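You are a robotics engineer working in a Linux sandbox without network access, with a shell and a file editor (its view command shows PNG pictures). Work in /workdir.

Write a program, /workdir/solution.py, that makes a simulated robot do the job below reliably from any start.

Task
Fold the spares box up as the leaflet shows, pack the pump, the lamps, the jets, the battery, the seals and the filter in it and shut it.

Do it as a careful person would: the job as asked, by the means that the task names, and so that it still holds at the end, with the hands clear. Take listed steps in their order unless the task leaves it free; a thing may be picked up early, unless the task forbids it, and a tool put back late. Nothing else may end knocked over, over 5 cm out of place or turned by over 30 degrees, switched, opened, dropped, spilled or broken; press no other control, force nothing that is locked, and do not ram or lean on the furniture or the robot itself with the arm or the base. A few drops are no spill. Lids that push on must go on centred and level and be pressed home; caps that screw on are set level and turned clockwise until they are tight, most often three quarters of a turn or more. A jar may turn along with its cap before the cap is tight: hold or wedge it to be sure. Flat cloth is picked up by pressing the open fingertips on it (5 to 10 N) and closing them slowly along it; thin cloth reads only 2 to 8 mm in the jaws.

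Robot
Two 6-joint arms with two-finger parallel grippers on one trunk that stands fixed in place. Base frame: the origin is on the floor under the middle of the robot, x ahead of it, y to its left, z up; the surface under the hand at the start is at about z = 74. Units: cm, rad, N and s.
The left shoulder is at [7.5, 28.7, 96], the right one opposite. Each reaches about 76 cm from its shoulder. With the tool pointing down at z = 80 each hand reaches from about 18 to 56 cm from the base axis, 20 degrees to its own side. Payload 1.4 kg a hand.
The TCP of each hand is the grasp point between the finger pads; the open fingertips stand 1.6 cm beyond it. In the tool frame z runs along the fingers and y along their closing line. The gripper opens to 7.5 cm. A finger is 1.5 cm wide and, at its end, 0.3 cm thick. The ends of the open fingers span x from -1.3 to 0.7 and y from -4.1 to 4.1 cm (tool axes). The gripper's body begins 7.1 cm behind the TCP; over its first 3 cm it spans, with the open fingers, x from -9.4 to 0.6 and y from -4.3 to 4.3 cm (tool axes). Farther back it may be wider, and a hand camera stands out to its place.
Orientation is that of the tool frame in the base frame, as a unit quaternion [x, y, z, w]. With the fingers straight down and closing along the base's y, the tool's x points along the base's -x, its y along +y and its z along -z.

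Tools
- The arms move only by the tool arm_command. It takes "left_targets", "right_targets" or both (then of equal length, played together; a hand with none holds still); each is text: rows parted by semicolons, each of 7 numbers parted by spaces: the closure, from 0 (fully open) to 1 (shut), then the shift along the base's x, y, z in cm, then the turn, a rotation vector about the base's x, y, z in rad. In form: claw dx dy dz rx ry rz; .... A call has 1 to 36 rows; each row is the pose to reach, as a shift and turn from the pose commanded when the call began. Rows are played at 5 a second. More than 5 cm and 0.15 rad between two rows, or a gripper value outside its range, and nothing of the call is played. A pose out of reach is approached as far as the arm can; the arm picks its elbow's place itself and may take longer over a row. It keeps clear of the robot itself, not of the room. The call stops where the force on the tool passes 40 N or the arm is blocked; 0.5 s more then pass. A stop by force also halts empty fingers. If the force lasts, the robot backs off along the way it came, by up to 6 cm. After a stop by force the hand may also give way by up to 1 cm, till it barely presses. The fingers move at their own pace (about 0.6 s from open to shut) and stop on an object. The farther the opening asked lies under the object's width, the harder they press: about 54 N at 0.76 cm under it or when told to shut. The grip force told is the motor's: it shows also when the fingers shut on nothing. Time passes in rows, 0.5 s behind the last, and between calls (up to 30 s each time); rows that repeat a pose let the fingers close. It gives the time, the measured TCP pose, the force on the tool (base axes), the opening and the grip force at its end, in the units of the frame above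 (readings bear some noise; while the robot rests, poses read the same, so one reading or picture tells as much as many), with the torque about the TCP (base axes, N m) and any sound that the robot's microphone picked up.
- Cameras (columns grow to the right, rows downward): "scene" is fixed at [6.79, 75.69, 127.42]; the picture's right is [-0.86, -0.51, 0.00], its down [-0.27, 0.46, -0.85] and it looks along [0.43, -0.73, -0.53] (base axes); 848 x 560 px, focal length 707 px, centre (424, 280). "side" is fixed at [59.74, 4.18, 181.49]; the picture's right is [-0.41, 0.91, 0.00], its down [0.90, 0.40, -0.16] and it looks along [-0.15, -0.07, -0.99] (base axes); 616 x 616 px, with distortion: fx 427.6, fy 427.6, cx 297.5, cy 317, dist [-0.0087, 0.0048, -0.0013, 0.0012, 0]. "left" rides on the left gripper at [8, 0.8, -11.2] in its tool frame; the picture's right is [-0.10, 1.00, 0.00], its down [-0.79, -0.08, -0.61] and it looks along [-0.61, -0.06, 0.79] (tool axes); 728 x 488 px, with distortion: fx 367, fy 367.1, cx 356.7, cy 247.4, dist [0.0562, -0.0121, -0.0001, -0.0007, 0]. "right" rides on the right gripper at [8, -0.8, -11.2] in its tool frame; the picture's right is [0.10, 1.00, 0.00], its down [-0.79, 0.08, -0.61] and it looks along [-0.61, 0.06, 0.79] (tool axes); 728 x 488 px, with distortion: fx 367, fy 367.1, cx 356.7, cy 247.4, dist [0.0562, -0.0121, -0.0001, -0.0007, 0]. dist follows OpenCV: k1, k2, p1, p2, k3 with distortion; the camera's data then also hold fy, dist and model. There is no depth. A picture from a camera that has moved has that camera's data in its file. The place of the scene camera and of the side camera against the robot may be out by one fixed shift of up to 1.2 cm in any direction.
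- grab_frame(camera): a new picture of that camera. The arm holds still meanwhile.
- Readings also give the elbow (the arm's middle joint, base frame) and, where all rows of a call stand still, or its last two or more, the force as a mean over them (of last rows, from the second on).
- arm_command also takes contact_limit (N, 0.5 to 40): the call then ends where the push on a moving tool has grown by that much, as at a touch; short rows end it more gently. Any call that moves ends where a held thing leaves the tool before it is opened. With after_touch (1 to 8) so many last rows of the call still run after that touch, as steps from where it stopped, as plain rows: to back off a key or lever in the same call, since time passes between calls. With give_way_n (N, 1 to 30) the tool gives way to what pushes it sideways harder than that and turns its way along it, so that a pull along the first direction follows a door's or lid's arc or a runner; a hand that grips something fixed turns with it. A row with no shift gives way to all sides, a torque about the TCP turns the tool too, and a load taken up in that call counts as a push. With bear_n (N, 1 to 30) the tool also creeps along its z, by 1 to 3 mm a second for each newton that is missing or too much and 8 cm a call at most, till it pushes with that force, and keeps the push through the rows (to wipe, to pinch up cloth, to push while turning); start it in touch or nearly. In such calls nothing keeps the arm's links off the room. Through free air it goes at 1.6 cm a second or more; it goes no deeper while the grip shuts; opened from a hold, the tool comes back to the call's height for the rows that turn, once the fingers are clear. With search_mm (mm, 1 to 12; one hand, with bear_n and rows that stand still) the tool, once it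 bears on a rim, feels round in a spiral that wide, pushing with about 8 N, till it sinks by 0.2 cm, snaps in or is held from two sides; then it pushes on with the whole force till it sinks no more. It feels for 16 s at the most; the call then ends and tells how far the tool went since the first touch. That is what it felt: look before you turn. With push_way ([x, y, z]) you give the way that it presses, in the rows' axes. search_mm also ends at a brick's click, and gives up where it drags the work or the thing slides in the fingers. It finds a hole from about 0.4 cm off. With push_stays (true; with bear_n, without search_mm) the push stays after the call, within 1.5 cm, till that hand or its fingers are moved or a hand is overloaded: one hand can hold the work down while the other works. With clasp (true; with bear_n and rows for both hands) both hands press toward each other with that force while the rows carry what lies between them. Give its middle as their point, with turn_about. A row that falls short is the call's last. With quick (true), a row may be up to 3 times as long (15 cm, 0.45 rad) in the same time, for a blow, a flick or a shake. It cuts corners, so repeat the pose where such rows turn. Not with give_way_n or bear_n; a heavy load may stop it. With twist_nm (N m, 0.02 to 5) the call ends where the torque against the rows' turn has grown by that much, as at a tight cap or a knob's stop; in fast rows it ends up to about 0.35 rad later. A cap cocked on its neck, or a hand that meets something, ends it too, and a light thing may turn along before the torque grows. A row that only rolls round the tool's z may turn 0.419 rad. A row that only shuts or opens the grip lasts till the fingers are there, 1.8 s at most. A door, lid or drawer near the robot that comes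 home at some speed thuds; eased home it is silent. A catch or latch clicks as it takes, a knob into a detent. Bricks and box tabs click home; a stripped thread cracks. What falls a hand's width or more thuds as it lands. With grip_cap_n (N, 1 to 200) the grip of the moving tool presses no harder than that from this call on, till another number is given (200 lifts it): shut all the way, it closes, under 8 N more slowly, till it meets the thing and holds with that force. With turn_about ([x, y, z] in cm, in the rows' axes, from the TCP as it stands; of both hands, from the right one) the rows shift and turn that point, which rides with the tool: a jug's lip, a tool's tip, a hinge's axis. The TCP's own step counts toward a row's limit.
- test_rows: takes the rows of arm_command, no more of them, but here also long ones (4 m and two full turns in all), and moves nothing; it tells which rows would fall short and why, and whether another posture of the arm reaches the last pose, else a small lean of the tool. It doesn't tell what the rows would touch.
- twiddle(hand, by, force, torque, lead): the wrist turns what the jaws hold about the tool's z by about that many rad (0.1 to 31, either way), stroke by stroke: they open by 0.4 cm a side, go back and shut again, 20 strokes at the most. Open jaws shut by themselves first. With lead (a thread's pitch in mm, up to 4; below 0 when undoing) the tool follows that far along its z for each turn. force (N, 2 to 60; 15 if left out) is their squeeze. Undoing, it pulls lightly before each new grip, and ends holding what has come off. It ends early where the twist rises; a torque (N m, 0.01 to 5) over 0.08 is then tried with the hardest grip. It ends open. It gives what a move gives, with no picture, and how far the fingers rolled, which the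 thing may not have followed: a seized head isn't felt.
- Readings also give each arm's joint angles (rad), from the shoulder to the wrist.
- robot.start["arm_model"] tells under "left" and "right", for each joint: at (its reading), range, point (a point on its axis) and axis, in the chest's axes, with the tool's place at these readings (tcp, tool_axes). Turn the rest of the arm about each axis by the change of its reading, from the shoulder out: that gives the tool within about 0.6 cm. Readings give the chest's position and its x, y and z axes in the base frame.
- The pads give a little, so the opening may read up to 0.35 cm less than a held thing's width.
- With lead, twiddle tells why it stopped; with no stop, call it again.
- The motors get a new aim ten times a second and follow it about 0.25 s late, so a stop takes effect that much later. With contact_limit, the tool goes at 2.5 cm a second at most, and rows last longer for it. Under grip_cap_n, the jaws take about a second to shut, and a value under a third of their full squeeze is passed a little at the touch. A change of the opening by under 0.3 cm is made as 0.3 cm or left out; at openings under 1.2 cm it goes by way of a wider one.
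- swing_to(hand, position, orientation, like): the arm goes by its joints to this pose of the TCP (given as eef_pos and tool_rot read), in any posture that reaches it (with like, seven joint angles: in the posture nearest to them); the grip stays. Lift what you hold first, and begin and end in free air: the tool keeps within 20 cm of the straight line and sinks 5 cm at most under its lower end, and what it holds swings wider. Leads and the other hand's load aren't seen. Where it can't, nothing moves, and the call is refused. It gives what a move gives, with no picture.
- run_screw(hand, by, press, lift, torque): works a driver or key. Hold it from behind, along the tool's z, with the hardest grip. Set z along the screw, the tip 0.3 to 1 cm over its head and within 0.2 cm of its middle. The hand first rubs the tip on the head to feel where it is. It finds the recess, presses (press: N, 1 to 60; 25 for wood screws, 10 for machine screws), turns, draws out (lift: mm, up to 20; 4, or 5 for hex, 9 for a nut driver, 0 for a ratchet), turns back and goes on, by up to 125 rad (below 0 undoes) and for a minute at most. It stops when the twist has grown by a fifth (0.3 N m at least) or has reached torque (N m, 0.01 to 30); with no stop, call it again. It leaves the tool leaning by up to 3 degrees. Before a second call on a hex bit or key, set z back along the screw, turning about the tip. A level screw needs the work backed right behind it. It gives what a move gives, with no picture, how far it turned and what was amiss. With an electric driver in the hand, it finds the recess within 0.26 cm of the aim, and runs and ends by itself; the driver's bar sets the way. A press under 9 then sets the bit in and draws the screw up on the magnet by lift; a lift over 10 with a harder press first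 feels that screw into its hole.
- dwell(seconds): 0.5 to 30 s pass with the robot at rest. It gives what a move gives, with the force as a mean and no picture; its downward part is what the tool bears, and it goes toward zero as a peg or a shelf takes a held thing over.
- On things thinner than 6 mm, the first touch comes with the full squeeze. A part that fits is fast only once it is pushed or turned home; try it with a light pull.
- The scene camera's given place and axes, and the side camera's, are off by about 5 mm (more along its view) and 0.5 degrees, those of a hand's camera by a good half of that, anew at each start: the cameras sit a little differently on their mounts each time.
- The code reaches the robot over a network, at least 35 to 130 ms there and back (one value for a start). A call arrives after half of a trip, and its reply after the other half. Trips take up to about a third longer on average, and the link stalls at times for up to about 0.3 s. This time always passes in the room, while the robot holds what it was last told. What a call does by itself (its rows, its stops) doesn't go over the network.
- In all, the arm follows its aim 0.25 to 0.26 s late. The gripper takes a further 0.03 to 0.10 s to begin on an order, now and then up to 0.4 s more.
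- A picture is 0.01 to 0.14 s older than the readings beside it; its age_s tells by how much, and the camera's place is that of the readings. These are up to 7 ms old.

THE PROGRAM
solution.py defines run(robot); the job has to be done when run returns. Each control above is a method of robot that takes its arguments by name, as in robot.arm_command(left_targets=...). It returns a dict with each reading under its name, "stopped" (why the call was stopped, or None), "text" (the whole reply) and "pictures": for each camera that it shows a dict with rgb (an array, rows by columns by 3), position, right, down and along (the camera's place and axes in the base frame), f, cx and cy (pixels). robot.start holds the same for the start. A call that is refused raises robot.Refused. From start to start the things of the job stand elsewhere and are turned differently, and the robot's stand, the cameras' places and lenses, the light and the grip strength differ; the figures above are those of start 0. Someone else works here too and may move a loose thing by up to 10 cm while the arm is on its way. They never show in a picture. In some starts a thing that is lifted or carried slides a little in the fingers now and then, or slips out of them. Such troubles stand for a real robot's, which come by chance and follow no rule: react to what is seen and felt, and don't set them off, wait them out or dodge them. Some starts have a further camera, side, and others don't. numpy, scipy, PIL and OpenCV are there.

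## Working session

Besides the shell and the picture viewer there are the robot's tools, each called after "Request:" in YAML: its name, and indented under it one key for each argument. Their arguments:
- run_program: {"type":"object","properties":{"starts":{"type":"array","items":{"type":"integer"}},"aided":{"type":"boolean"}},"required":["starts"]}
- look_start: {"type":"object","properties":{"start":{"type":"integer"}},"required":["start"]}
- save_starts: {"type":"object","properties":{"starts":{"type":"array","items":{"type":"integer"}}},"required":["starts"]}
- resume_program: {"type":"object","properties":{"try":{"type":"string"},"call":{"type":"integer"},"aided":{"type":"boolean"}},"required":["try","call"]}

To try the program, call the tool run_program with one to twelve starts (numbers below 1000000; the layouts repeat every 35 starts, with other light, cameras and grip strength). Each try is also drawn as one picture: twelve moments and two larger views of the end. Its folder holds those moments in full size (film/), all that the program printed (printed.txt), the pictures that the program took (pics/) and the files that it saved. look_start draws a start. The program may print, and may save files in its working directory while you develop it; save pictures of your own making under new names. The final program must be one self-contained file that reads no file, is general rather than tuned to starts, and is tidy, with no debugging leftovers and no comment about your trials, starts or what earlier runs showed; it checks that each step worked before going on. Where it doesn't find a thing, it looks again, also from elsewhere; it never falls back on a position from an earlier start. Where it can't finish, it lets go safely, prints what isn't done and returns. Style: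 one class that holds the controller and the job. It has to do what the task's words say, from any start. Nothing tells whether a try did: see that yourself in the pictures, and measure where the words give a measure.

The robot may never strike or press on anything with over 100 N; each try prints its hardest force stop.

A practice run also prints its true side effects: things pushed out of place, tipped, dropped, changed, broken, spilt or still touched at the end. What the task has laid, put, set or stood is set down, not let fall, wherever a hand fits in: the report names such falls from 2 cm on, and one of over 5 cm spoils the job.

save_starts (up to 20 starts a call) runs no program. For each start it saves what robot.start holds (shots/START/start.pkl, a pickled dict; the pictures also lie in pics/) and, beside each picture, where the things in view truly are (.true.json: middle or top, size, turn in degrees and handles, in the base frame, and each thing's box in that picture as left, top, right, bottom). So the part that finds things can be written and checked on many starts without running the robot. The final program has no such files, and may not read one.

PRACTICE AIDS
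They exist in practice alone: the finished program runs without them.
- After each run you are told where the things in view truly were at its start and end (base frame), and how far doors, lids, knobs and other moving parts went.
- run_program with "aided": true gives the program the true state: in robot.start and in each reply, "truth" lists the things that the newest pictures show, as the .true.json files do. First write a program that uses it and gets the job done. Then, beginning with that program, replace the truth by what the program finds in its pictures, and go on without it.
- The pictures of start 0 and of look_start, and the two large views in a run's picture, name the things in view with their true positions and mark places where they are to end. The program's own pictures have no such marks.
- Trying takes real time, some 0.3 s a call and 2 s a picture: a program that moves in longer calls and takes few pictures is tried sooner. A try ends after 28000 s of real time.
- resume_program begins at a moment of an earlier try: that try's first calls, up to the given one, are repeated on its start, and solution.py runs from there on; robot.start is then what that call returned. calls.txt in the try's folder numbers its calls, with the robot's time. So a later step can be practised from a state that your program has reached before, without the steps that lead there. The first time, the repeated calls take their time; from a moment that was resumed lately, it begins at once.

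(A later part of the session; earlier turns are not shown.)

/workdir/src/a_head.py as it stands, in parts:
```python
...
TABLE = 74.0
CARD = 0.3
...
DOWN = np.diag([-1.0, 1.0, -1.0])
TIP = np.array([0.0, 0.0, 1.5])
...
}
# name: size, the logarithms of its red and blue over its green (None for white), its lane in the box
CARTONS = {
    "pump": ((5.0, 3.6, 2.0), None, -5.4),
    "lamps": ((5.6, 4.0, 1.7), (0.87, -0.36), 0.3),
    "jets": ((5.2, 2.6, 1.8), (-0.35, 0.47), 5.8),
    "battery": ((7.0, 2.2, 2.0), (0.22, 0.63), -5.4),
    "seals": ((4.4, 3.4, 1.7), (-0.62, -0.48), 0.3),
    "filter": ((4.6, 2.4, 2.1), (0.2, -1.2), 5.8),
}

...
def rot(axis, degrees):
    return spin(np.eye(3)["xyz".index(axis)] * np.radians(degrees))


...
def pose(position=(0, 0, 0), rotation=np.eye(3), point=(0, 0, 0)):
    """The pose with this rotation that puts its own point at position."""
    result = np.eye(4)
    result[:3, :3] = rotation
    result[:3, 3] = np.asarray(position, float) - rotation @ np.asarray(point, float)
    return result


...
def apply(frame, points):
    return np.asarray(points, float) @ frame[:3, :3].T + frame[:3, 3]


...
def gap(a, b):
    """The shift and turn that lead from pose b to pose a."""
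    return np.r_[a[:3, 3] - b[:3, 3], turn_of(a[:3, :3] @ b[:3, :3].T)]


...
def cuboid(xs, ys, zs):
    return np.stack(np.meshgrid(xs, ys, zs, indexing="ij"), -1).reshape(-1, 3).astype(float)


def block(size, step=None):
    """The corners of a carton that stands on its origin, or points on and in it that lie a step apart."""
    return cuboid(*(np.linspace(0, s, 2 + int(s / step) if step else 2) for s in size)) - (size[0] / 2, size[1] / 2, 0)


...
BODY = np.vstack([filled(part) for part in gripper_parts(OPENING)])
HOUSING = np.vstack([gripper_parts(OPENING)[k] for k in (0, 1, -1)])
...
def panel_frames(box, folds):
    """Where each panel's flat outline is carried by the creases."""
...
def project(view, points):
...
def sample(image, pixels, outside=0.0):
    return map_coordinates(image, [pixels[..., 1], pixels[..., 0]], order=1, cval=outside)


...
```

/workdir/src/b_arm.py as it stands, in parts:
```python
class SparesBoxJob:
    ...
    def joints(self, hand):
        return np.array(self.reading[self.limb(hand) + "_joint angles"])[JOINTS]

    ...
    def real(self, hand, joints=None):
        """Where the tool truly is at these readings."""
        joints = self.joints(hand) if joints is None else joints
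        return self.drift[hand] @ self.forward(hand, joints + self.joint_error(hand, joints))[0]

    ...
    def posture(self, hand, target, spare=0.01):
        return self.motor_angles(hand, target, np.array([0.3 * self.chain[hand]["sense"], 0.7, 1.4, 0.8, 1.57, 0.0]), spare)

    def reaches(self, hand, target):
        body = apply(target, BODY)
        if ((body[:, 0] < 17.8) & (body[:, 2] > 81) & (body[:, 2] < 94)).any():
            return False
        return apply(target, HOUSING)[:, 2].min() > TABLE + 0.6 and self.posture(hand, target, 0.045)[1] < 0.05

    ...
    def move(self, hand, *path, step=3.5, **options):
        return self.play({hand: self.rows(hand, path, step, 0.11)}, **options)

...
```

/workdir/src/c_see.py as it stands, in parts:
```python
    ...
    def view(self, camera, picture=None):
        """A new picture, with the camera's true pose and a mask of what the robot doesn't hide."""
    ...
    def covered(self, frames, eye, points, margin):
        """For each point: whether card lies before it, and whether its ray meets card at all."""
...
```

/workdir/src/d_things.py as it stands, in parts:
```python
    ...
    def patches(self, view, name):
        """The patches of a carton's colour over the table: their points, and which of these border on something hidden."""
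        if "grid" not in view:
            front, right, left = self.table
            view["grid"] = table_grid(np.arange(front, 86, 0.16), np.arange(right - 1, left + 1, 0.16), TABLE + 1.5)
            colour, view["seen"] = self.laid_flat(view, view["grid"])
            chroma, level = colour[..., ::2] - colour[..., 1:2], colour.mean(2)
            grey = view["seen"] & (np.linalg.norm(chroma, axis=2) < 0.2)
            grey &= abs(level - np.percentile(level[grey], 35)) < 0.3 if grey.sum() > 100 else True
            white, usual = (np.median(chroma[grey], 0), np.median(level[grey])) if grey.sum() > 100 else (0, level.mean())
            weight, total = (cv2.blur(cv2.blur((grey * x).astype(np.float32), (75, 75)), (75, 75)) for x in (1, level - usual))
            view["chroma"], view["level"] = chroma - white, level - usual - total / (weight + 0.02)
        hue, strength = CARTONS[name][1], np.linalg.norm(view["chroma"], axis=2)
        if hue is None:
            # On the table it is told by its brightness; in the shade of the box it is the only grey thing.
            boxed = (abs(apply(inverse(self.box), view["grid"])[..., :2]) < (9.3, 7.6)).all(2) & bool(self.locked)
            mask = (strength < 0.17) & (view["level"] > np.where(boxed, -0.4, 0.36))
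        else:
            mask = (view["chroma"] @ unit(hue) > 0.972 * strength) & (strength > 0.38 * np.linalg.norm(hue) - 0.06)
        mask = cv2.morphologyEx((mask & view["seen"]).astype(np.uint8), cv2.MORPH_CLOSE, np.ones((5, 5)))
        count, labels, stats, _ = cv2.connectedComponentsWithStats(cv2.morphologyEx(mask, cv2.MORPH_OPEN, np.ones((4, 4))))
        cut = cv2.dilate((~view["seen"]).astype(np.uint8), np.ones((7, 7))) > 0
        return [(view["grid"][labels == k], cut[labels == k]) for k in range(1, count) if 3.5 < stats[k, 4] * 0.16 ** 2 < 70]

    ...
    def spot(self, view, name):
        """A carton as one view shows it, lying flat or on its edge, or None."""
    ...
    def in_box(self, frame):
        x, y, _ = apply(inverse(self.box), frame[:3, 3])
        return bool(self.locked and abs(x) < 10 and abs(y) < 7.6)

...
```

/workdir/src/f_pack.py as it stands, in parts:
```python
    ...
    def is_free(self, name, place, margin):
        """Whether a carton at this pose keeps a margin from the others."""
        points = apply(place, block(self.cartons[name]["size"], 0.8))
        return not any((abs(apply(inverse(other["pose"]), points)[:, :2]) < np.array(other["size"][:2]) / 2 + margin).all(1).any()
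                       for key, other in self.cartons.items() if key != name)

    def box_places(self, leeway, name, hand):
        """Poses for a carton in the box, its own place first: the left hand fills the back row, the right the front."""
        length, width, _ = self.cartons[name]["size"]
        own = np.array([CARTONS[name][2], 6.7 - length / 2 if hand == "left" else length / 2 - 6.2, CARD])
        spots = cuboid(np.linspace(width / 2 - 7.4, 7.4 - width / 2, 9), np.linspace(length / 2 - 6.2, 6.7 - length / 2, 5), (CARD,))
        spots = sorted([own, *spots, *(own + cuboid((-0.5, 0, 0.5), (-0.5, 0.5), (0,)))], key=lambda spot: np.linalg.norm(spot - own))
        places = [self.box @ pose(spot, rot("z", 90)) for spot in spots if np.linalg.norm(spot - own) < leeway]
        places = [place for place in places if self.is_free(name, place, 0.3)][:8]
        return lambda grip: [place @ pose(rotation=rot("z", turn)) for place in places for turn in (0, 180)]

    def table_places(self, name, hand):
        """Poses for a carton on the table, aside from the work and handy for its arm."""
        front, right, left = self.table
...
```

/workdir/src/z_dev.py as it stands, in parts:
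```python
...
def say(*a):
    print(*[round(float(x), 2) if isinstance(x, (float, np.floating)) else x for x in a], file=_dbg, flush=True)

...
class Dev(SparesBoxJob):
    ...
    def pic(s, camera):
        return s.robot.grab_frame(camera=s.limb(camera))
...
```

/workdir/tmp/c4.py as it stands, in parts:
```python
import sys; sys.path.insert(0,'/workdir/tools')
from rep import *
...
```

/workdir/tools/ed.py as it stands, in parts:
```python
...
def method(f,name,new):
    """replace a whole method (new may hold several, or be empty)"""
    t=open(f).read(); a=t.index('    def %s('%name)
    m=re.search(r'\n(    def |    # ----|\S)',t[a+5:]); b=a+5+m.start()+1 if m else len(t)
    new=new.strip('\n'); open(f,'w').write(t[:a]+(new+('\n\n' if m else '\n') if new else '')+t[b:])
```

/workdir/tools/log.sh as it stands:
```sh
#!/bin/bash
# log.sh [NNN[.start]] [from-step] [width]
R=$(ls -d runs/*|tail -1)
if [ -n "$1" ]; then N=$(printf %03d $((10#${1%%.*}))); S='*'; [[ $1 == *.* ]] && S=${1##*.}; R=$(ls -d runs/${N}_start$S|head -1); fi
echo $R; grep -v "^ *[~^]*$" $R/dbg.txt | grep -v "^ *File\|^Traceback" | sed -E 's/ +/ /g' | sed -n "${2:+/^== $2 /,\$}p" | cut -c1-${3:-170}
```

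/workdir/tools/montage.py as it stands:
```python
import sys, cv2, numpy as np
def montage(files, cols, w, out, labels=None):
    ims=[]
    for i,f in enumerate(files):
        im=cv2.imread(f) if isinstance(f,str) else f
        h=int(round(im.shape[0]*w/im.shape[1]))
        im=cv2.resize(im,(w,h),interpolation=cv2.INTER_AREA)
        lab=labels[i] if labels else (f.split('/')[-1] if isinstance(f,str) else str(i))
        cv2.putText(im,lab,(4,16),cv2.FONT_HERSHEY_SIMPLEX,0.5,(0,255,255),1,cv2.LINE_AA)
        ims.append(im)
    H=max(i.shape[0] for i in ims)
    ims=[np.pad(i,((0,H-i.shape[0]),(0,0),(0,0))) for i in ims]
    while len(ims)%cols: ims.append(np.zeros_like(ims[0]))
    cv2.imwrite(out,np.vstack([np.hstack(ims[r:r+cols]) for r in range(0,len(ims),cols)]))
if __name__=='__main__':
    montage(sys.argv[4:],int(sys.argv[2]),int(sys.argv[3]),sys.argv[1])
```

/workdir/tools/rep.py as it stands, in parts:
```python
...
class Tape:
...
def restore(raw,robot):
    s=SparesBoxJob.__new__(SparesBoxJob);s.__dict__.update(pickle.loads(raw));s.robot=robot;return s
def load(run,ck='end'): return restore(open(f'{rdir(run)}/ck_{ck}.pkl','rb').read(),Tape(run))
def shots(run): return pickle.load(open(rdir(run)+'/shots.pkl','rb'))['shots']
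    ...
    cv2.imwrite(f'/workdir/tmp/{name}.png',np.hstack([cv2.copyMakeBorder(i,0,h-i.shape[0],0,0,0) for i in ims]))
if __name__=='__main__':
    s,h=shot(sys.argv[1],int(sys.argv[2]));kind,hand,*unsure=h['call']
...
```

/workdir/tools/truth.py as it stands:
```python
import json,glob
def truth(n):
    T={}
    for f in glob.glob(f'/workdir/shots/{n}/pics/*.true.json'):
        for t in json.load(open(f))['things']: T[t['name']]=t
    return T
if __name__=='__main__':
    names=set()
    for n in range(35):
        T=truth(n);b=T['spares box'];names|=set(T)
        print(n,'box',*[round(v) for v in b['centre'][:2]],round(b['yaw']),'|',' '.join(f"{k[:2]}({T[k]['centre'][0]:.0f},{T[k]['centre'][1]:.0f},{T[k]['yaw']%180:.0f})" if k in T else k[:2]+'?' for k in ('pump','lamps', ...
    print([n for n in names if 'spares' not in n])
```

View /workdir/tmp/m.png

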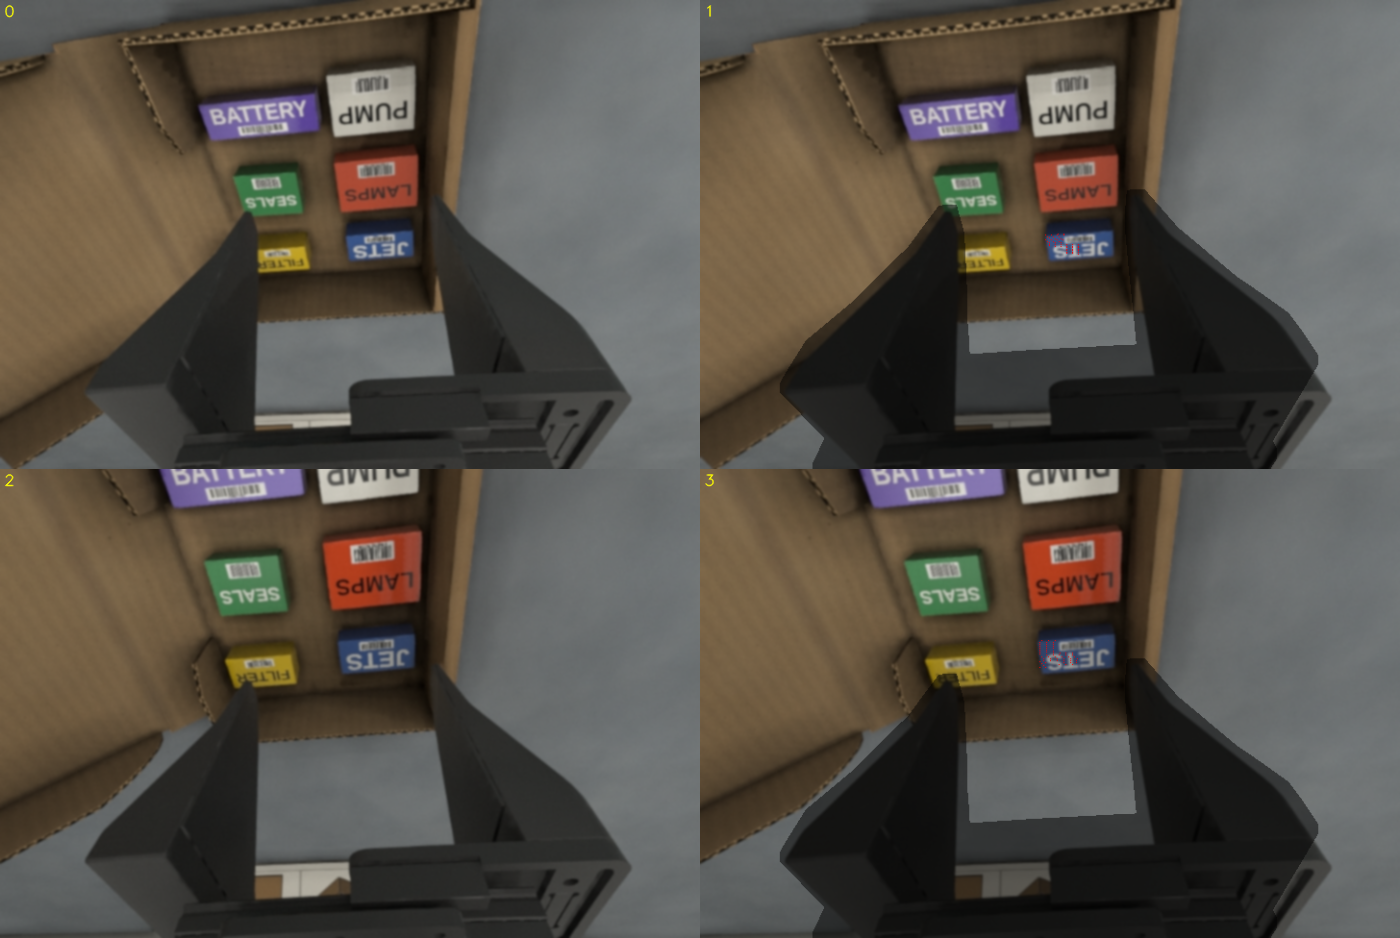

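```bash
cd /workdir && nproc && cat > tmp/c5.py <<'E'
import sys; sys.path.insert(0,'/workdir/tools')
from rep import *
import rep, multiprocessing as mp, re
src=open('/workdir/src/d_things.py').read()
def variant(a,b):
    ns=dict(rep.__dict__); t=src.replace(a,b); assert a in src
    exec('class V(SparesBoxJob):\n'+t,ns); return ns['V']
A='cv2.MORPH_CLOSE, np.ones((5, 5))'
VS=[variant(A,A),variant(A,A.replace('5, 5','7, 7')),variant(A,A.replace('5, 5','9, 9')),variant(A,A.replace('5, 5','11, 11'))]
def job(a):
    run,k=a; h=shots(run)[k]
    s=restore(h['state'],Tape(run,h['grab']))
    try: v=s.view(h['call'][1][0])
    except AssertionError:
        try: s.robot.k-=2; v=s.view(h['call'][1][0])
        except AssertionError: return []
    out=[]
    for name in CARTONS:
        if name not in s.cartons: continue
        c=s.cartons[name]['pose']; px=project(v,apply(c,block(s.cartons[name]['size'])))
        if (sample(v['clear'],px)<0.99).any(): continue
        r=[]
        for V in VS:
            s.__class__=V; f=s.spot(v,name)
            r.append((f['misfit'],np.linalg.norm(gap(f['pose'],c)[:2])) if f else (np.nan,np.nan))
        out.append((run,h['n'],name,s.in_box(c),np.array(r)))
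    return out
if __name__=='__main__':
    J=[(run,k) for run in sys.argv[1:] for k,h in enumerate(shots(run)) if h['call'][0]=='note' and len(h['call'][1])==1]
    R=[x for o in mp.Pool(4).map(job,J) for x in o]
    for name in CARTONS:
        for b in (False,True):
            a=np.array([r[4] for r in R if r[2]==name and r[3]==b])
            if len(a): print(name,'box' if b else 'table',len(a),'missed',np.isnan(a[:,:,0]).sum(0),'misfit',np.nanmean(a[:,:,0],0),'>0.35',(a[:,:,0]>0.35).sum(0),'far',(a[:,:,1]>3).sum(0))
E
time python3 tmp/c5.py 96.0 96.3 96.20 96.22 98.8 98.11 98.13 98.15 98.26 98.31 98.34
```

```text
2
pump table 31 missed [0 0 0 0] misfit [0.24 0.24 0.24 0.24] >0.35 [3 3 3 3] far [2 2 2 2]
pump box 52 missed [2 3 2 2] misfit [0.11 0.11 0.12 0.14] >0.35 [2 1 1 1] far [0 0 0 0]
lamps table 30 missed [1 1 1 1] misfit [0.08 0.08 0.08 0.08] >0.35 [0 0 0 0] far [0 0 0 0]
lamps box 41 missed [2 2 2 2] misfit [0.06 0.06 0.06 0.06] >0.35 [0 0 0 0] far [0 0 0 0]
jets table 40 missed [0 0 0 0] misfit [0.1 0.1 0.1 0.1] >0.35 [0 0 0 0] far [0 0 0 0]
jets box 33 missed [13  7  7  7] misfit [0.28 0.28 0.27 0.27] >0.35 [1 3 3 2] far [0 0 0 0]
battery table 24 missed [0 0 0 0] misfit [0.1 0.1 0.1 0.1] >0.35 [0 0 0 0] far [1 1 1 1]
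battery box 33 missed [3 3 3 3] misfit [0.22 0.21 0.21 0.21] >0.35 [5 4 4 3] far [0 0 0 0]
seals table 29 missed [1 1 1 1] misfit [0.1  0.11 0.11 0.11] >0.35 [1 1 1 1] far [1 1 1 1]
seals box 34 missed [3 2 2 2] misfit [0.22 0.23 0.23 0.23] >0.35 [1 2 2 2] far [0 0 0 0]
filter table 38 missed [0 0 0 0] misfit [0.09 0.09 0.09 0.09] >0.35 [1 1 1 1] far [1 1 1 1]
filter box 24 missed [0 0 0 4] misfit [0.11 0.14 0.19 0.23] >0.35 [1 3 5 6] far [0 0 0 0]
real	0m38.143s
user	1m9.779s
sys	0m3.679s
```

```bash
cd /workdir && sed -i 's/cv2.MORPH_CLOSE, np.ones((5, 5))/cv2.MORPH_CLOSE, np.ones((7, 7))/' src/d_things.py && cat > tmp/c6.py <<'E'
import sys; sys.path.insert(0,'/workdir/tools')
from rep import *
ims=[]
for run in sys.argv[1:]:
  for h in shots(run):
    if h['call'][0]!='note' or len(h['call'][1])!=1: continue
    s=restore(h['state'],Tape(run,h['grab']))
    try: v=s.view(h['call'][1][0])
    except AssertionError:
        try: s.robot.k-=2; v=s.view(h['call'][1][0])
        except AssertionError: continue
    for name in s.cartons:
        c=s.cartons[name]['pose']; px=project(v,apply(c,block(s.cartons[name]['size'])))
        if (sample(v['clear'],px)<0.99).any() or not s.in_box(c): continue
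        f=s.spot(v,name)
        if f and f['misfit']<0.38: continue
        im=v['rgb'][...,::-1].astype(np.uint8).copy(); raw=im.copy()
        for p,cut in s.patches(v,name):
            for q in project(v,p): cv2.circle(im,(int(q[0]),int(q[1])),0,(0,255,255) if name!='filter' else (0,0,255),-1)
        x,y=np.clip(px.mean(0).astype(int),70,(658,418))
        ims.append(cv2.resize(np.hstack([raw[y-70:y+70,x-70:x+70],im[y-70:y+70,x-70:x+70]]),None,fx=1.2,fy=1.2)); print(len(ims)-1,run,h['n'],name,f and round(f['misfit'],2),end='; ')
from montage import montage
montage(ims[:28],4,336,'/workdir/tmp/m.png')
E
python3 tmp/c6.py 96.0 96.3 96.20 96.22 98.8 98.11 98.13 98.15 98.26 98.34
```

```text
0 96.3 685 pump None; 1 96.20 624 jets None; 2 96.20 680 jets 0.42; 3 96.20 682 pump None; 4 96.20 691 battery None; 5 96.22 702 jets None; 6 98.8 772 battery 0.48; 7 98.11 631 jets None; 8 98.11 681 seals 0.48; 9 98.11 684 filter 0.47; 10 98.13 758 jets None; 11 98.13 760 pump None; 12 98.13 760 lamps None; 13 98.13 760 jets None; 14 98.13 771 battery None; 15 98.13 771 seals None; 16 98.13 778 jets 0.42; 17 98.13 794 jets None; 18 98.13 796 lamps None; 19 98.13 796 jets None; 20 98.13 807 battery None; 21 98.13 807 seals None; 22 98.34 617 battery 0.64; 23 98.34 617 seals 0.66; 24 98.34 617 filter 0.43; 25 98.34 620 filter 0.42; 
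```

View /workdir/tmp/m.png

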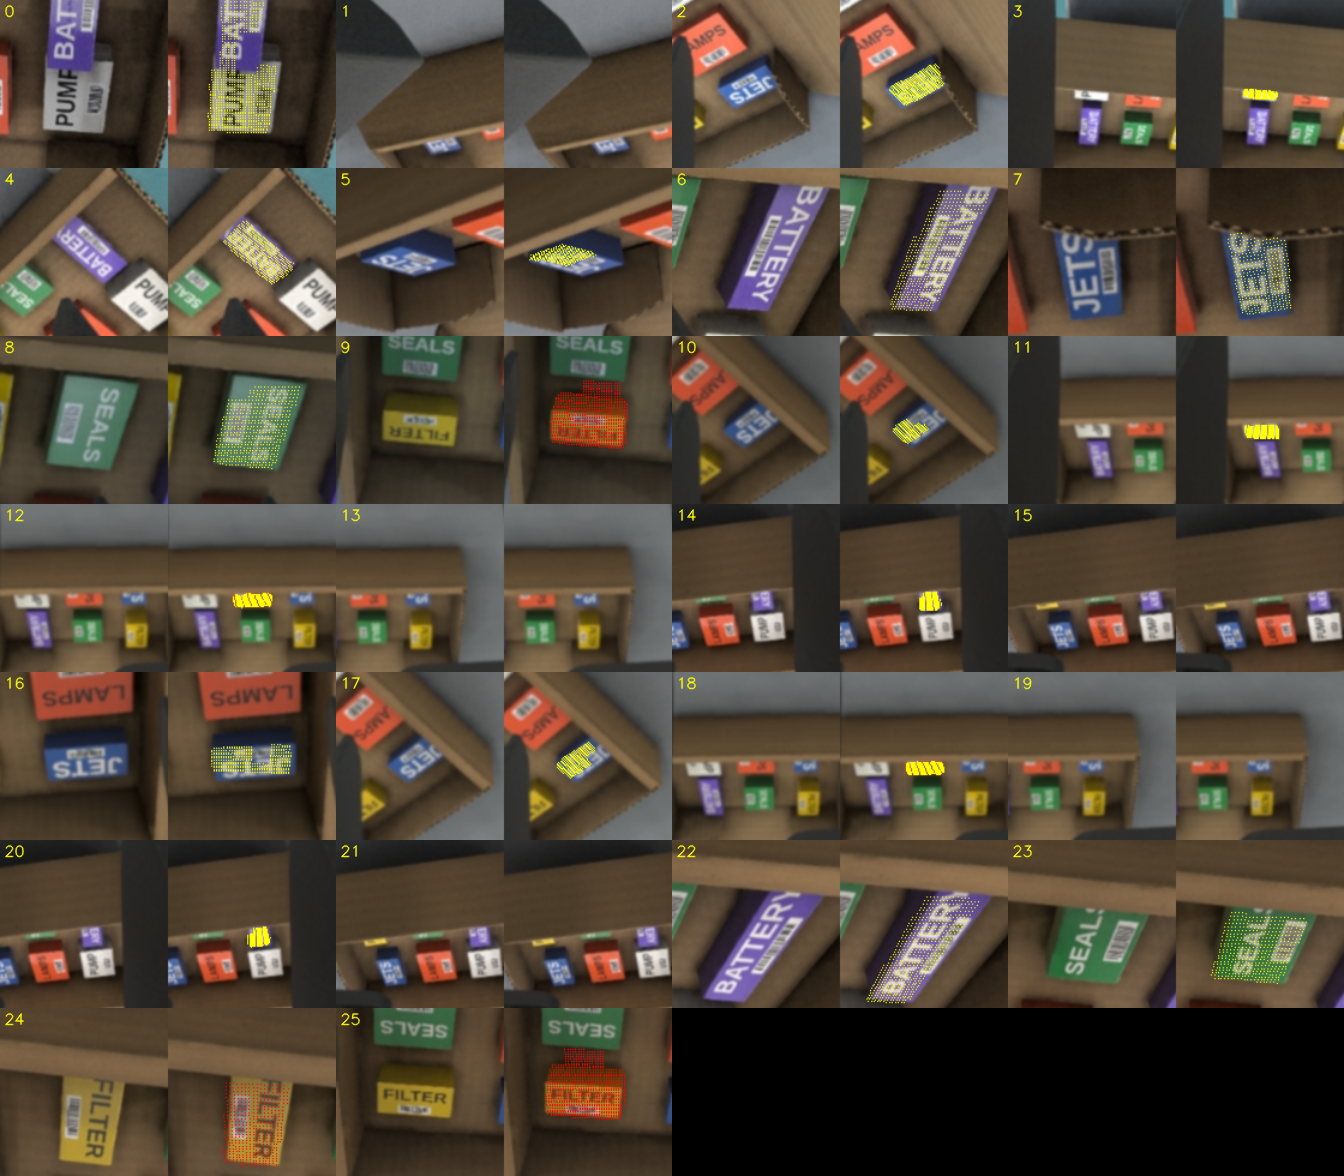

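```bash
cd /workdir && python3 - <<'E'
import sys; sys.path.insert(0,'/workdir/tools'); from ed import *
sub(D,'''            view["chroma"], view["level"] = chroma - white, level - usual - total / (weight + 0.02)
''','''            view["chroma"], view["level"] = chroma - white, level - usual - total / (weight + 0.02)
            near = view["seen"] & (np.linalg.norm(view["grid"] - self.box[:3, 3], axis=2) < 30) & bool(self.locked)
            view["seen"][near] = ~self.covered(panel_frames(self.box, self.folds), view["pose"][:3, 3], view["grid"][near], 0.0)[0]
''')
sub(D,'''        mask = cv2.morphologyEx((mask & view["seen"]).astype(np.uint8), cv2.MORPH_CLOSE, np.ones((7, 7)))
''','''        mask = (mask & view["seen"]).astype(np.uint8)
        lettering = cv2.morphologyEx(mask, cv2.MORPH_CLOSE, np.ones((9, 9))) & (strength < 0.25)
        mask = cv2.morphologyEx(mask | lettering, cv2.MORPH_CLOSE, np.ones((5, 5)))
''')
E
sed -i 's/^VS=.*/VS=[variant(A,A)]/' tmp/c5.py; time python3 tmp/c5.py 96.0 96.3 96.20 96.22 98.8 98.11 98.13 98.15 98.26 98.31 98.34;  python3 tmp/c6.py 96.0 96.3 96.20 96.22 98.8 98.11 98.13 98.15 98.26 98.34
```

```text
pump table 31 missed [0] misfit [0.24] >0.35 [3] far [2]
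pump box 52 missed [1] misfit [0.15] >0.35 [1] far [0]
lamps table 30 missed [1] misfit [0.08] >0.35 [0] far [0]
lamps box 41 missed [0] misfit [0.08] >0.35 [0] far [0]
jets table 40 missed [0] misfit [0.1] >0.35 [0] far [0]
jets box 33 missed [6] misfit [0.3] >0.35 [4] far [0]
battery table 24 missed [0] misfit [0.1] >0.35 [0] far [1]
battery box 33 missed [1] misfit [0.25] >0.35 [4] far [0]
seals table 29 missed [1] misfit [0.11] >0.35 [1] far [1]
seals box 34 missed [3] misfit [0.23] >0.35 [2] far [0]
filter table 38 missed [0] misfit [0.09] >0.35 [1] far [1]
filter box 24 missed [0] misfit [0.14] >0.35 [1] far [0]
0 96.0 628 jets 0.39; 1 96.3 685 pump 0.38; 2 96.20 624 jets None; 3 96.20 664 seals 0.39; 4 96.20 682 pump None; 5 96.22 702 jets None; 6 96.22 732 battery 0.43; 7 98.11 631 jets 0.44; 8 98.11 681 seals 0.48; 9 98.13 758 jets None; 10 98.13 760 jets None; 11 98.13 771 battery 0.41; 12 98.13 771 seals None; 13 98.13 778 jets 0.39; 14 98.13 794 jets None; 15 98.13 796 jets None; 16 98.13 807 battery 0.44; 17 98.13 807 seals None; 18 98.26 688 battery 0.41; 19 98.34 617 battery None; 20 98.34 617 seals None; 21 98.34 617 filter 0.46; 
real	0m20.661s
user	0m36.717s
sys	0m3.641s
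```

View /workdir/tmp/m.png

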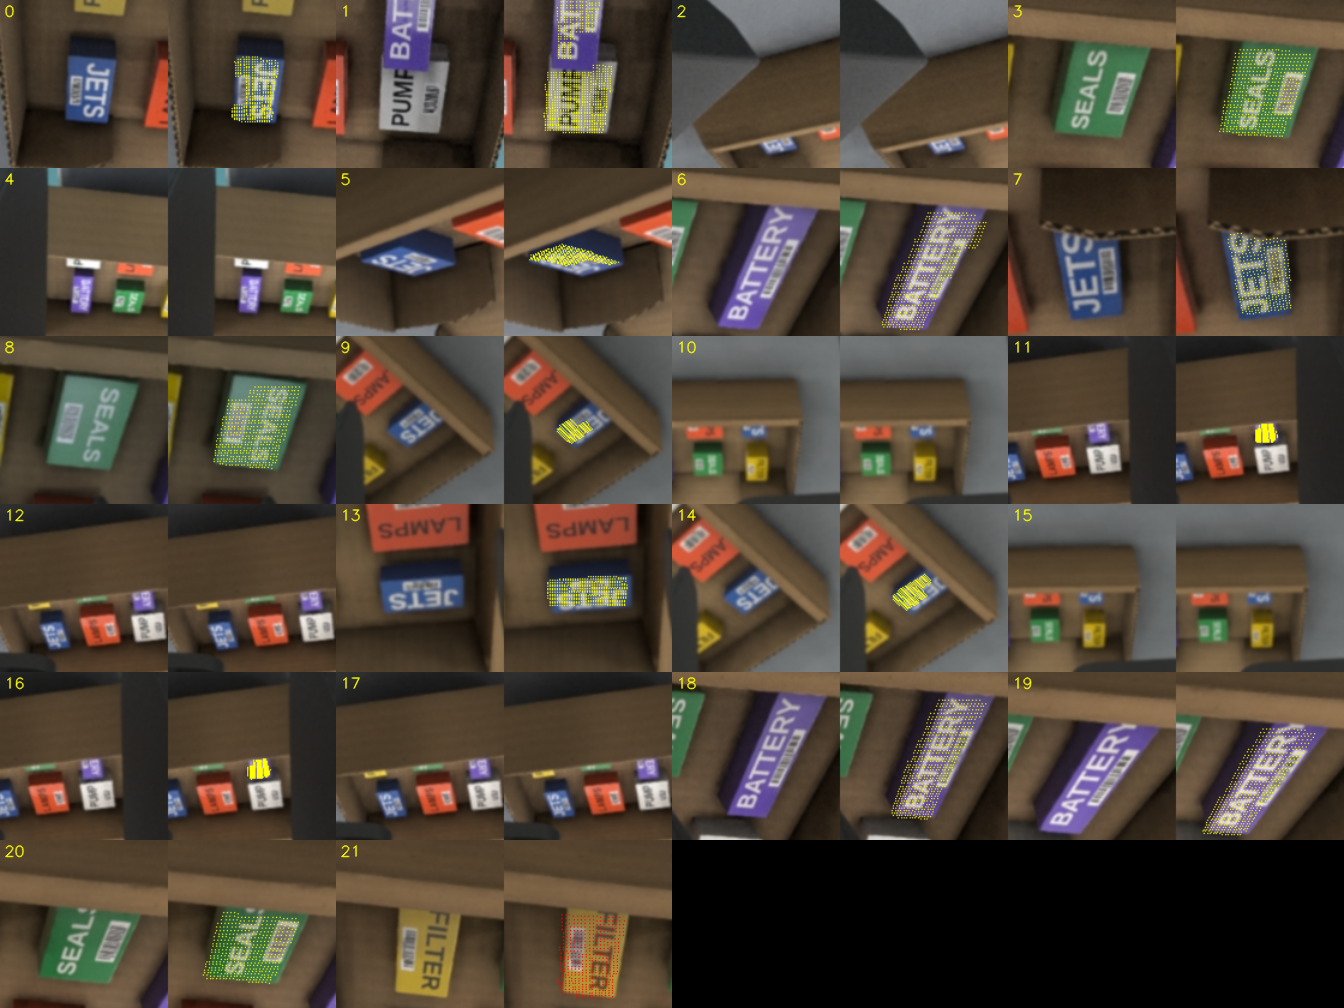

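```bash
cd /workdir && python3 - <<'E'
import sys; sys.path.insert(0,'/workdir/tools'); from ed import *
sub(D,'view["grid"][near], 0.0)[0]','view["grid"][near], 0.3)[0]')
sub(H,'''# name: size, the logarithms of its red and blue over its green (None for white), its lane in the box
CARTONS = {
    "pump": ((5.0, 3.6, 2.0), None, -5.4),
    "lamps": ((5.6, 4.0, 1.7), (0.87, -0.36), 0.3),
    "jets": ((5.2, 2.6, 1.8), (-0.35, 0.47), 5.8),
    "battery": ((7.0, 2.2, 2.0), (0.22, 0.63), -5.4),
    "seals": ((4.4, 3.4, 1.7), (-0.62, -0.48), 0.3),
    "filter": ((4.6, 2.4, 2.1), (0.2, -1.2), 5.8),
}''','''# name: size, the logarithms of its red and blue over its green (None for white), its X and its heading in the box
CARTONS = {
    "pump": ((5.0, 3.6, 2.0), None, -4.9, 0),
    "lamps": ((5.6, 4.0, 1.7), (0.87, -0.36), 1.2, 90),
    "jets": ((5.2, 2.6, 1.8), (-0.35, 0.47), 6.1, 90),
    "battery": ((7.0, 2.2, 2.0), (0.22, 0.63), -5.2, 90),
    "seals": ((4.4, 3.4, 1.7), (-0.62, -0.48), 0.5, 90),
    "filter": ((4.6, 2.4, 2.1), (0.2, -1.2), 5.8, 90),
}''')
method(F,'box_places','''    def box_places(self, leeway, name, hand):
        """Poses for a carton in the box, its own place first: the left hand fills the back row, the right the front."""
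        lane, turn = CARTONS[name][2:]
        half = block(self.cartons[name]["size"])[-1, :2][::-1 if turn else 1]
        low, high = (-7.4, -5.5) + half, (7.4, 6.6) - half
        own = np.array([lane, (high if hand == "left" else low)[1], CARD])
        spots = cuboid(np.linspace(low[0], high[0], 9), np.linspace(low[1], high[1], 5), (CARD,))
        spots = sorted([*spots, *(own + cuboid((0, -0.4, 0.4), (0, -0.4, 0.4), (0,)))], key=lambda spot: np.linalg.norm(spot - own))
        places = [self.box @ pose(spot, rot("z", turn)) for spot in spots if np.linalg.norm(spot - own) < leeway]
        places = [place for place in places if self.is_free(name, place, 0.3)][:8]
        return lambda grip: [place @ pose(rotation=rot("z", flip)) for place in places for flip in (0, 180)]
''')
E
cat tmp/r3.py; tools/log.sh 098.15 16 250 | head; tools/log.sh 098.21 1 250 | head -20; tools/log.sh 098.31 2 250 | head
```

```text
import sys; sys.path.insert(0,'/workdir/tools')
from rep import *
from truth import truth
s=load(91,6); s.folds=dict.fromkeys(CREASES,0.0)
for n in range(35):
    b=truth(n)['spares box']; f=pose((*b['centre'][:2],TABLE),rot('z',b['yaw']))
    if abs(b['yaw'])>90: F=np.diag([1,-1,1,1.]); f=F@f@F@pose(rotation=rot('z',180))
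    s.box=f; s.table=(10,-60,60); goal=pose((39,0,TABLE),rot('z',-5)); out=[]
    for h in HANDS:
        try:
            g=s.end_grips(h,[blend(f,goal,k) for k in np.linspace(0,1,6)])
            l=apply(inverse(f)@g[0],TIP); t=(inverse(f)@g[0])[:3,2]
            s.above(h,g[0],5)
            out.append(f"{h[0]} X{l[0]:.0f} lean{np.degrees(np.arcsin(t[0])):.0f} at {g[0][0,3]:.0f},{g[0][1,3]:.0f} mid{''.join(str(int(s.reaches(h,q))) for q in g)}")
        except Unfinished as e: out.append(str(e))
    print(n,*f[:2,3].round(),round(heading(f)),'|',' | '.join(out))
runs/098_start15
== 16 packing the battery call 683 t 1134
 ! withdraw: there is no way to take the battery
 685 look r (39.6,-0.8,-4) sh 0.78,0.73/254 dr 0.1,-0.6,0.2 err -2.0,-0.6,0.3 top=90(84) inner=90(95) 
 step()
 self.move_carton(name, leeway)
 plan = self.close_in(name, leeway)
 p = super().close_in(name, into_box)
 raise Unfinished(f"there is no way to take the {name}")
<run_path>.Unfinished: there is no way to take the battery
runs/098_start21
== 1 making room on the table call 48 t 46
 50 see seals(50.5,-23.8) m0.08 e(0.2,0.6,2)
 plan seals right lean 0 span 3.4 open 6.4 goal [ 46.9 -32.5] 
 60 see seals(47.1,-32.5) m0.05 e(0.3,0.3,1)
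 63 see filter(72.5,4.5) m0.04 e(0.9,0.2,4)
 ! withdraw: there is no way to take the filter
 65 look r (50.1,6.5,33) sh 0.99,0.91/389 dr -0.3,0.6,0.1 err 0.0,0.7,0.5 
 step()
 self.move_carton(next((name for name in names if self.plan_move(name)), names[0]))
 plan = self.close_in(name, leeway)
 p = super().close_in(name, into_box)
 raise Unfinished(f"there is no way to take the {name}")
<run_path>.Unfinished: there is no way to take the filter
runs/098_start31
== 2 the right side call 102 t 129
 102 t=129 pry right S- near side
 102 t=129 slide
 ! withdraw: the left hand can't reach the end of the blank
 104 look r (39.5,-6.0,39) sh 1.00,0.99/329 dr 0.0,0.1,-0.2 err -0.2,0.5,0.0 S-=0(0) 
 106 t=135 pry right S- near side
 106 t=135 slide
 self.bring(work)
 self.slide(goal)
```

```bash
cd /workdir && cat > exp/z3.py <<'E'
class Exp(Dev):
    def exp(s):
        hand = "left"
        for lean in (50, 57, 64):
            R = rot("z", 10) @ rot("y", -lean) @ DOWN
            at = lambda z: pose((66, 40, TABLE + z), R, TIP)
            s.move(hand, 0.5, at(10)); s.move(hand, at(6))
            for z in (5, 4, 3, 2.5, 2, 1.5, 1, 0.5, 0, -0.5):
                s.move(hand, at(z), step=1)
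                r = s.real(hand)
                say(lean, z, "tip", apply(r, TIP) - (0, 0, TABLE), "lean", np.degrees(np.arccos(-r[2, 2])), "housing", apply(r, HOUSING)[:, 2].min() - TABLE, "F", s.reading["left_contact_force"], s.reading["left_moment"], "q3", s.joints(hand)[2])
            s.pic("scene"); s.move(hand, at(10))
        say(s.cartons["pump"]["pose"][:2,3], s.cartons["lamps"]["pose"][:2,3], s.cartons["jets"]["pose"][:2,3])
E
python3 - <<'E'
import sys; sys.path.insert(0,'/workdir/tools')
from rep import *
s=load('98.21','1'); print({n:c['pose'][:2,3] for n,c in s.cartons.items()}, s.chain['left']['points'][0], s.chain['left']['range'])
E
python3 tools/build.py exp/z3.py 98.21:1
```

```text
{'pump': array([56.69, 53.51]), 'lamps': array([45.96, 55.71]), 'jets': array([64.64, 44.4 ]), 'battery': array([ 74.36, -18.14]), 'seals': array([ 50.43, -24.37]), 'filter': array([72.07,  4.55])} [ 6.  30.  91.9] [[-2.58  3.02]
 [-1.54  2.06]
 [ 0.03  3.05]
 [-1.54  1.54]
 [ 0.03  3.11]
 [-2.06  2.06]]
resume runs/098_start21 call 48
2120 lines
```

```bash
cd /workdir && sed -i 's/hand = "left"/hand = "right"/; s/rot("z", 10)/rot("z", -6)/; s/(66, 40,/(67, -36,/; s/left_contact/right_contact/; s/left_moment/right_moment/' exp/z3.py && python3 tools/build.py exp/z3.py 98.21:1
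```

```text
resume runs/098_start21 call 48
2120 lines
```

Request:
resume_program:
  try: "runs/098_start21"
  call: 48
  aided: true

```text
start 21: the program ran to its end; ended at 82 s after 42 calls; force stops 0; side effects: none; picture: runs/101_start21/film.png
truly, at the start (base frame, cm): spares box middle [50.1, 5.8, 74.1], turned 32.0 degrees; pump middle [56.8, 52.5, 75.0], turned 44.0 degrees; spares box inside top [50.0, 5.9, 74.3], turned 32.0 degrees; lamps middle [46.1, 55.1, 74.8], turned -157.0 degrees; jets middle [64.9, 43.3, 74.9], turned -146.0 degrees; battery middle [74.1, -18.4, 75.0], turned -34.0 degrees; seals middle [50.3, -24.4, 74.8], turned -28.0 degrees; filter middle [71.6, 4.3, 75.0], turned -101.0 degrees; spares box lid flap middle [33.5, 31.9, 74.1], turned to 0.0 degrees (shut 90.0, open 0.0); spares box lid middle [38.8, 23.6, 74.1], turned to -0.0 degrees (shut 90.0, open 0.0); spares box left front ear middle [45.1, -10.2, 74.1], turned to -0.0 degrees (shut 90.0, open 0.0); spares box right lid wing middle [48.5, 30.2, 74.1], turned to 0.0 degrees (shut 90.0, open 0.0); spares box left lid wing middle [28.7, 17.6, 74.1], turned to 0.0 degrees (shut 90.0, open 0.0)
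truly, at the end (base frame, cm): spares box middle [50.1, 5.8, 74.1], turned 32.0 degrees; pump middle [56.8, 52.5, 75.0], turned 44.0 degrees; spares box inside top [50.0, 5.9, 74.3], turned 32.0 degrees; lamps middle [46.1, 55.1, 74.8], turned -157.0 degrees; jets middle [64.9, 43.3, 74.9], turned -146.0 degrees; battery middle [74.1, -18.4, 75.0], turned -34.0 degrees; seals middle [50.3, -24.4, 74.8], turned -28.0 degrees; filter middle [71.6, 4.3, 75.0], turned -101.0 degrees; spares box lid flap middle [33.5, 31.9, 74.1], turned to 0.0 degrees (shut 90.0, open 0.0); spares box lid middle [38.8, 23.6, 74.1], turned to -0.0 degrees (shut 90.0, open 0.0); spares box left lid wing middle [28.7, 17.6, 74.1], turned to 0.0 degrees (shut 90.0, open 0.0); spares box inner wall middle [59.1, -8.4, 74.1], turned to -0.0 degrees (shut 90.0, open 0.0); spares box right lid wing middle [48.5, 30.2, 74.1], turned to 0.0 degrees (shut 90.0, open 0.0); spares box wall top middle [57.5, -5.9, 74.1], turned to -0.0 degrees (shut 90.0, open 0.0); spares box back wall middle [44.3, 14.9, 74.1], turned to -0.0 degrees (shut 90.0, open 0.0); spares box left back ear middle [33.6, 8.0, 74.1], turned to 0.0 degrees (shut 90.0, open 0.0)
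truly, parts that move: spares box lid flap turns from 90 (shut) to 0 (open) degrees: 0 at the start, 0 to 0 on the way, 0 at the end; spares box lid turns from 90 (shut) to 0 (open) degrees: -0 at the start, -0 to -0 on the way, -0 at the end; spares box left front ear turns from 90 (shut) to 0 (open) degrees: -0 at the start, -0 to -0 on the way, -0 at the end; spares box right lid wing turns from 90 (shut) to 0 (open) degrees: 0 at the start, 0 to 0 on the way, 0 at the end; spares box left lid wing turns from 90 (shut) to 0 (open) degrees: 0 at the start, 0 to 0 on the way, 0 at the end; spares box back wall turns from 90 (shut) to 0 (open) degrees: -0 at the start, -0 to -0 on the way, -0 at the end; spares box left back ear turns from 90 (shut) to 0 (open) degrees: 0 at the start, 0 to 0 on the way, 0 at the end; spares box right back ear turns from 90 (shut) to 0 (open) degrees: 0 at the start, 0 to 0 on the way, 0 at the end
```

```bash
cd /workdir && cat runs/101_start21/dbg.txt | cut -c1-190; ls runs/101_start21/pics | tail -6
```

```text
50 5 tip [ 66.99 -35.89   5.29] lean 50.13 housing 5.18 F [-0.1, 0.7, -0.1] [-0.01, 0.04, -0.02] q3 1.44
50 4 tip [ 67.08 -36.05   4.38] lean 50.3 housing 4.23 F [-0.4, 0.4, 1.0] [-0.02, 0.01, -0.02] q3 1.44
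50 3 tip [ 67.13 -35.93   3.4 ] lean 50.29 housing 3.25 F [0.7, -0.6, 0.5] [0.0, 0.01, 0.0] q3 1.44
50 2.5 tip [ 67.12 -35.97   2.99] lean 50.35 housing 2.82 F [-0.1, 1.1, 0.8] [-0.02, -0.01, -0.05] q3 1.45
50 2 tip [ 67.1  -36.05   2.55] lean 50.29 housing 2.39 F [-0.2, -0.2, 0.1] [-0.01, -0.03, 0.01] q3 1.45
50 1.5 tip [ 67.07 -35.96   1.83] lean 50.18 housing 1.71 F [-0.3, 0.1, 0.8] [-0.01, 0.03, 0.01] q3 1.45
50 1 tip [ 67.03 -36.04   1.35] lean 50.12 housing 1.24 F [-0.4, -0.1, 1.0] [0.02, 0.02, -0.03] q3 1.45
50 0.5 tip [ 67.   -35.95   0.82] lean 50.06 housing 0.72 F [-0.8, -0.4, 0.7] [-0.02, 0.01, 0.03] q3 1.45
50 0 tip [ 67.07 -35.96   0.51] lean 50.29 housing 0.35 F [-0.5, 0.0, 0.4] [0.0, 0.0, 0.02] q3 1.45
50 -0.5 tip [ 67.21 -35.97   0.43] lean 50.64 housing 0.19 F [-3.0, 0.6, 3.0] [-0.05, 0.02, -0.05] q3 1.44
57 5 tip [ 67.03 -35.97   5.37] lean 57.18 housing 3.46 F [-0.1, 0.0, 0.4] [0.0, 0.01, 0.0] q3 1.59
57 4 tip [ 66.92 -35.96   4.11] lean 56.78 housing 2.3 F [-1.1, 0.7, -0.2] [0.02, 0.02, 0.01] q3 1.59
57 3 tip [ 66.92 -36.07   3.1 ] lean 56.89 housing 1.26 F [-1.3, 0.6, 1.2] [0.03, 0.07, 0.01] q3 1.59
57 2.5 tip [ 66.93 -36.09   2.57] lean 56.89 housing 0.73 F [-2.4, 0.6, 1.0] [-0.03, 0.03, -0.02] q3 1.59
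57 2 tip [ 66.93 -35.97   2.07] lean 56.95 housing 0.21 F [0.2, 0.0, 1.0] [-0.01, 0.03, 0.02] q3 1.59
57 1.5 tip [ 66.94 -35.97   1.71] lean 57.06 housing -0.18 F [-0.4, 0.0, 0.8] [-0.02, 0.02, 0.07] q3 1.59
57 1 tip [ 66.84 -36.06   1.09] lean 56.89 housing -0.76 F [-1.0, -0.3, 0.7] [-0.04, 0.03, -0.02] q3 1.59
57 0.5 tip [ 66.82 -35.95   0.91] lean 56.83 housing -0.92 F [-2.4, -0.5, 2.8] [0.06, 0.56, 0.03] q3 1.59
57 0 tip [ 66.84 -35.96   0.82] lean 56.77 housing -0.99 F [-5.3, -0.1, 7.9] [0.13, 1.29, 0.08] q3 1.59
57 -0.5 tip [ 66.85 -35.96   0.75] lean 56.54 housing -1.0 F [-6.4, -0.8, 10.5] [0.14, 1.67, 0.15] q3 1.58
64 5 tip [ 66.91 -35.94   4.97] lean 63.83 housing 1.38 F [-1.7, -1.0, 0.0] [0.01, 0.0, 0.03] q3 1.71
64 4 tip [ 66.89 -36.07   3.91] lean 63.77 housing 0.34 F [-0.4, 0.0, 0.3] [-0.02, 0.02, -0.04] q3 1.71
64 3 tip [ 66.94 -35.94   3.04] lean 63.88 housing -0.56 F [-1.9, -0.1, 1.0] [0.02, 0.01, -0.01] q3 1.71
64 2.5 tip [ 66.92 -36.     2.96] lean 63.88 housing -0.64 F [-3.0, -0.3, 4.9] [0.06, 0.77, 0.1] q3 1.71
64 2 tip [ 66.96 -35.97   2.92] lean 63.88 housing -0.68 F [-5.0, 0.2, 6.9] [0.14, 1.15, 0.03] q3 1.7
64 1.5 tip [ 66.9  -35.94   2.76] lean 63.6 housing -0.78 F [-6.1, 0.1, 9.5] [0.16, 1.53, 0.07] q3 1.7
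64 1 tip [ 66.96 -35.94   2.83] lean 63.71 housing -0.73 F [-9.3, 1.1, 15.5] [0.27, 2.67, 0.14] q3 1.7
64 0.5 tip [ 67.01 -36.1    2.75] lean 63.48 housing -0.75 F [-9.2, 0.9, 17.4] [0.28, 2.94, 0.02] q3 1.69
64 0 tip [ 67.02 -35.91   2.63] lean 63.14 housing -0.79 F [-12.4, -0.1, 21.1] [0.37, 3.48, 0.07] q3 1.69
64 -0.5 tip [ 67.03 -35.98   2.39] lean 62.45 housing -0.86 F [-12.2, 2.2, 20.0] [0.4, 3.34, -0.08] q3 1.68
[56.69 53.51] [45.96 55.71] [64.64 44.4 ]
071_scene.json
071_scene.png
087_scene.json
087_scene.png
103_scene.json
103_scene.png
```

```bash
cd /workdir && python3 - <<'E'
import sys; sys.path.insert(0,'/workdir/tools'); from ed import *
method(B,'reaches','''    def reaches(self, hand, target, room=0.6):
        """Whether the arm can take up a pose, clear of the chest and with so much room under the gripper's housing."""
        body = apply(target, BODY)
        if ((body[:, 0] < 17.8) & (abs(body[:, 1]) < 42) & (body[:, 2] > 81) & (body[:, 2] < 94)).any():
            return False
        return apply(target, HOUSING)[:, 2].min() > TABLE + room and self.posture(hand, target, 0.045)[1] < 0.05
''') if False else None
t=open(H).read() if 'def reaches' in open(H).read() else None
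print('reaches in', [f for f in (H,B) if 'def reaches' in open(f).read()])
E
cat tools/ed.py; cat tools/truth.py | head -30
```

```text
reaches in ['/workdir/src/b_arm.py']
import re
H,B,C,D,E,F,G,Z=['/workdir/src/'+n+'.py' for n in 'a_head b_arm c_see d_things e_fold f_pack g_job z_dev'.split()]
def sub(f,a,b,n=1):
    t=open(f).read(); assert t.count(a)>=1,(f,a)
    if n==1: assert t.count(a)==1,(f,a,t.count(a))
    open(f,'w').write(t.replace(a,b))
def method(f,name,new):
    """replace a whole method (new may hold several, or be empty)"""
    t=open(f).read(); a=t.index('    def %s('%name)
    m=re.search(r'\n(    def |    # ----|\S)',t[a+5:]); b=a+5+m.start()+1 if m else len(t)
    new=new.strip('\n'); open(f,'w').write(t[:a]+(new+('\n\n' if m else '\n') if new else '')+t[b:])
import json,glob
def truth(n):
    T={}
    for f in glob.glob(f'/workdir/shots/{n}/pics/*.true.json'):
        for t in json.load(open(f))['things']: T[t['name']]=t
    return T
if __name__=='__main__':
    names=set()
    for n in range(35):
        T=truth(n);b=T['spares box'];names|=set(T)
        print(n,'box',*[round(v) for v in b['centre'][:2]],round(b['yaw']),'|',' '.join(f"{k[:2]}({T[k]['centre'][0]:.0f},{T[k]['centre'][1]:.0f},{T[k]['yaw']%180:.0f})" if k in T else k[:2]+'?' for k in ('pump','lamps','jets','battery','seals','filter')))
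    print([n for n in names if 'spares' not in n])
```

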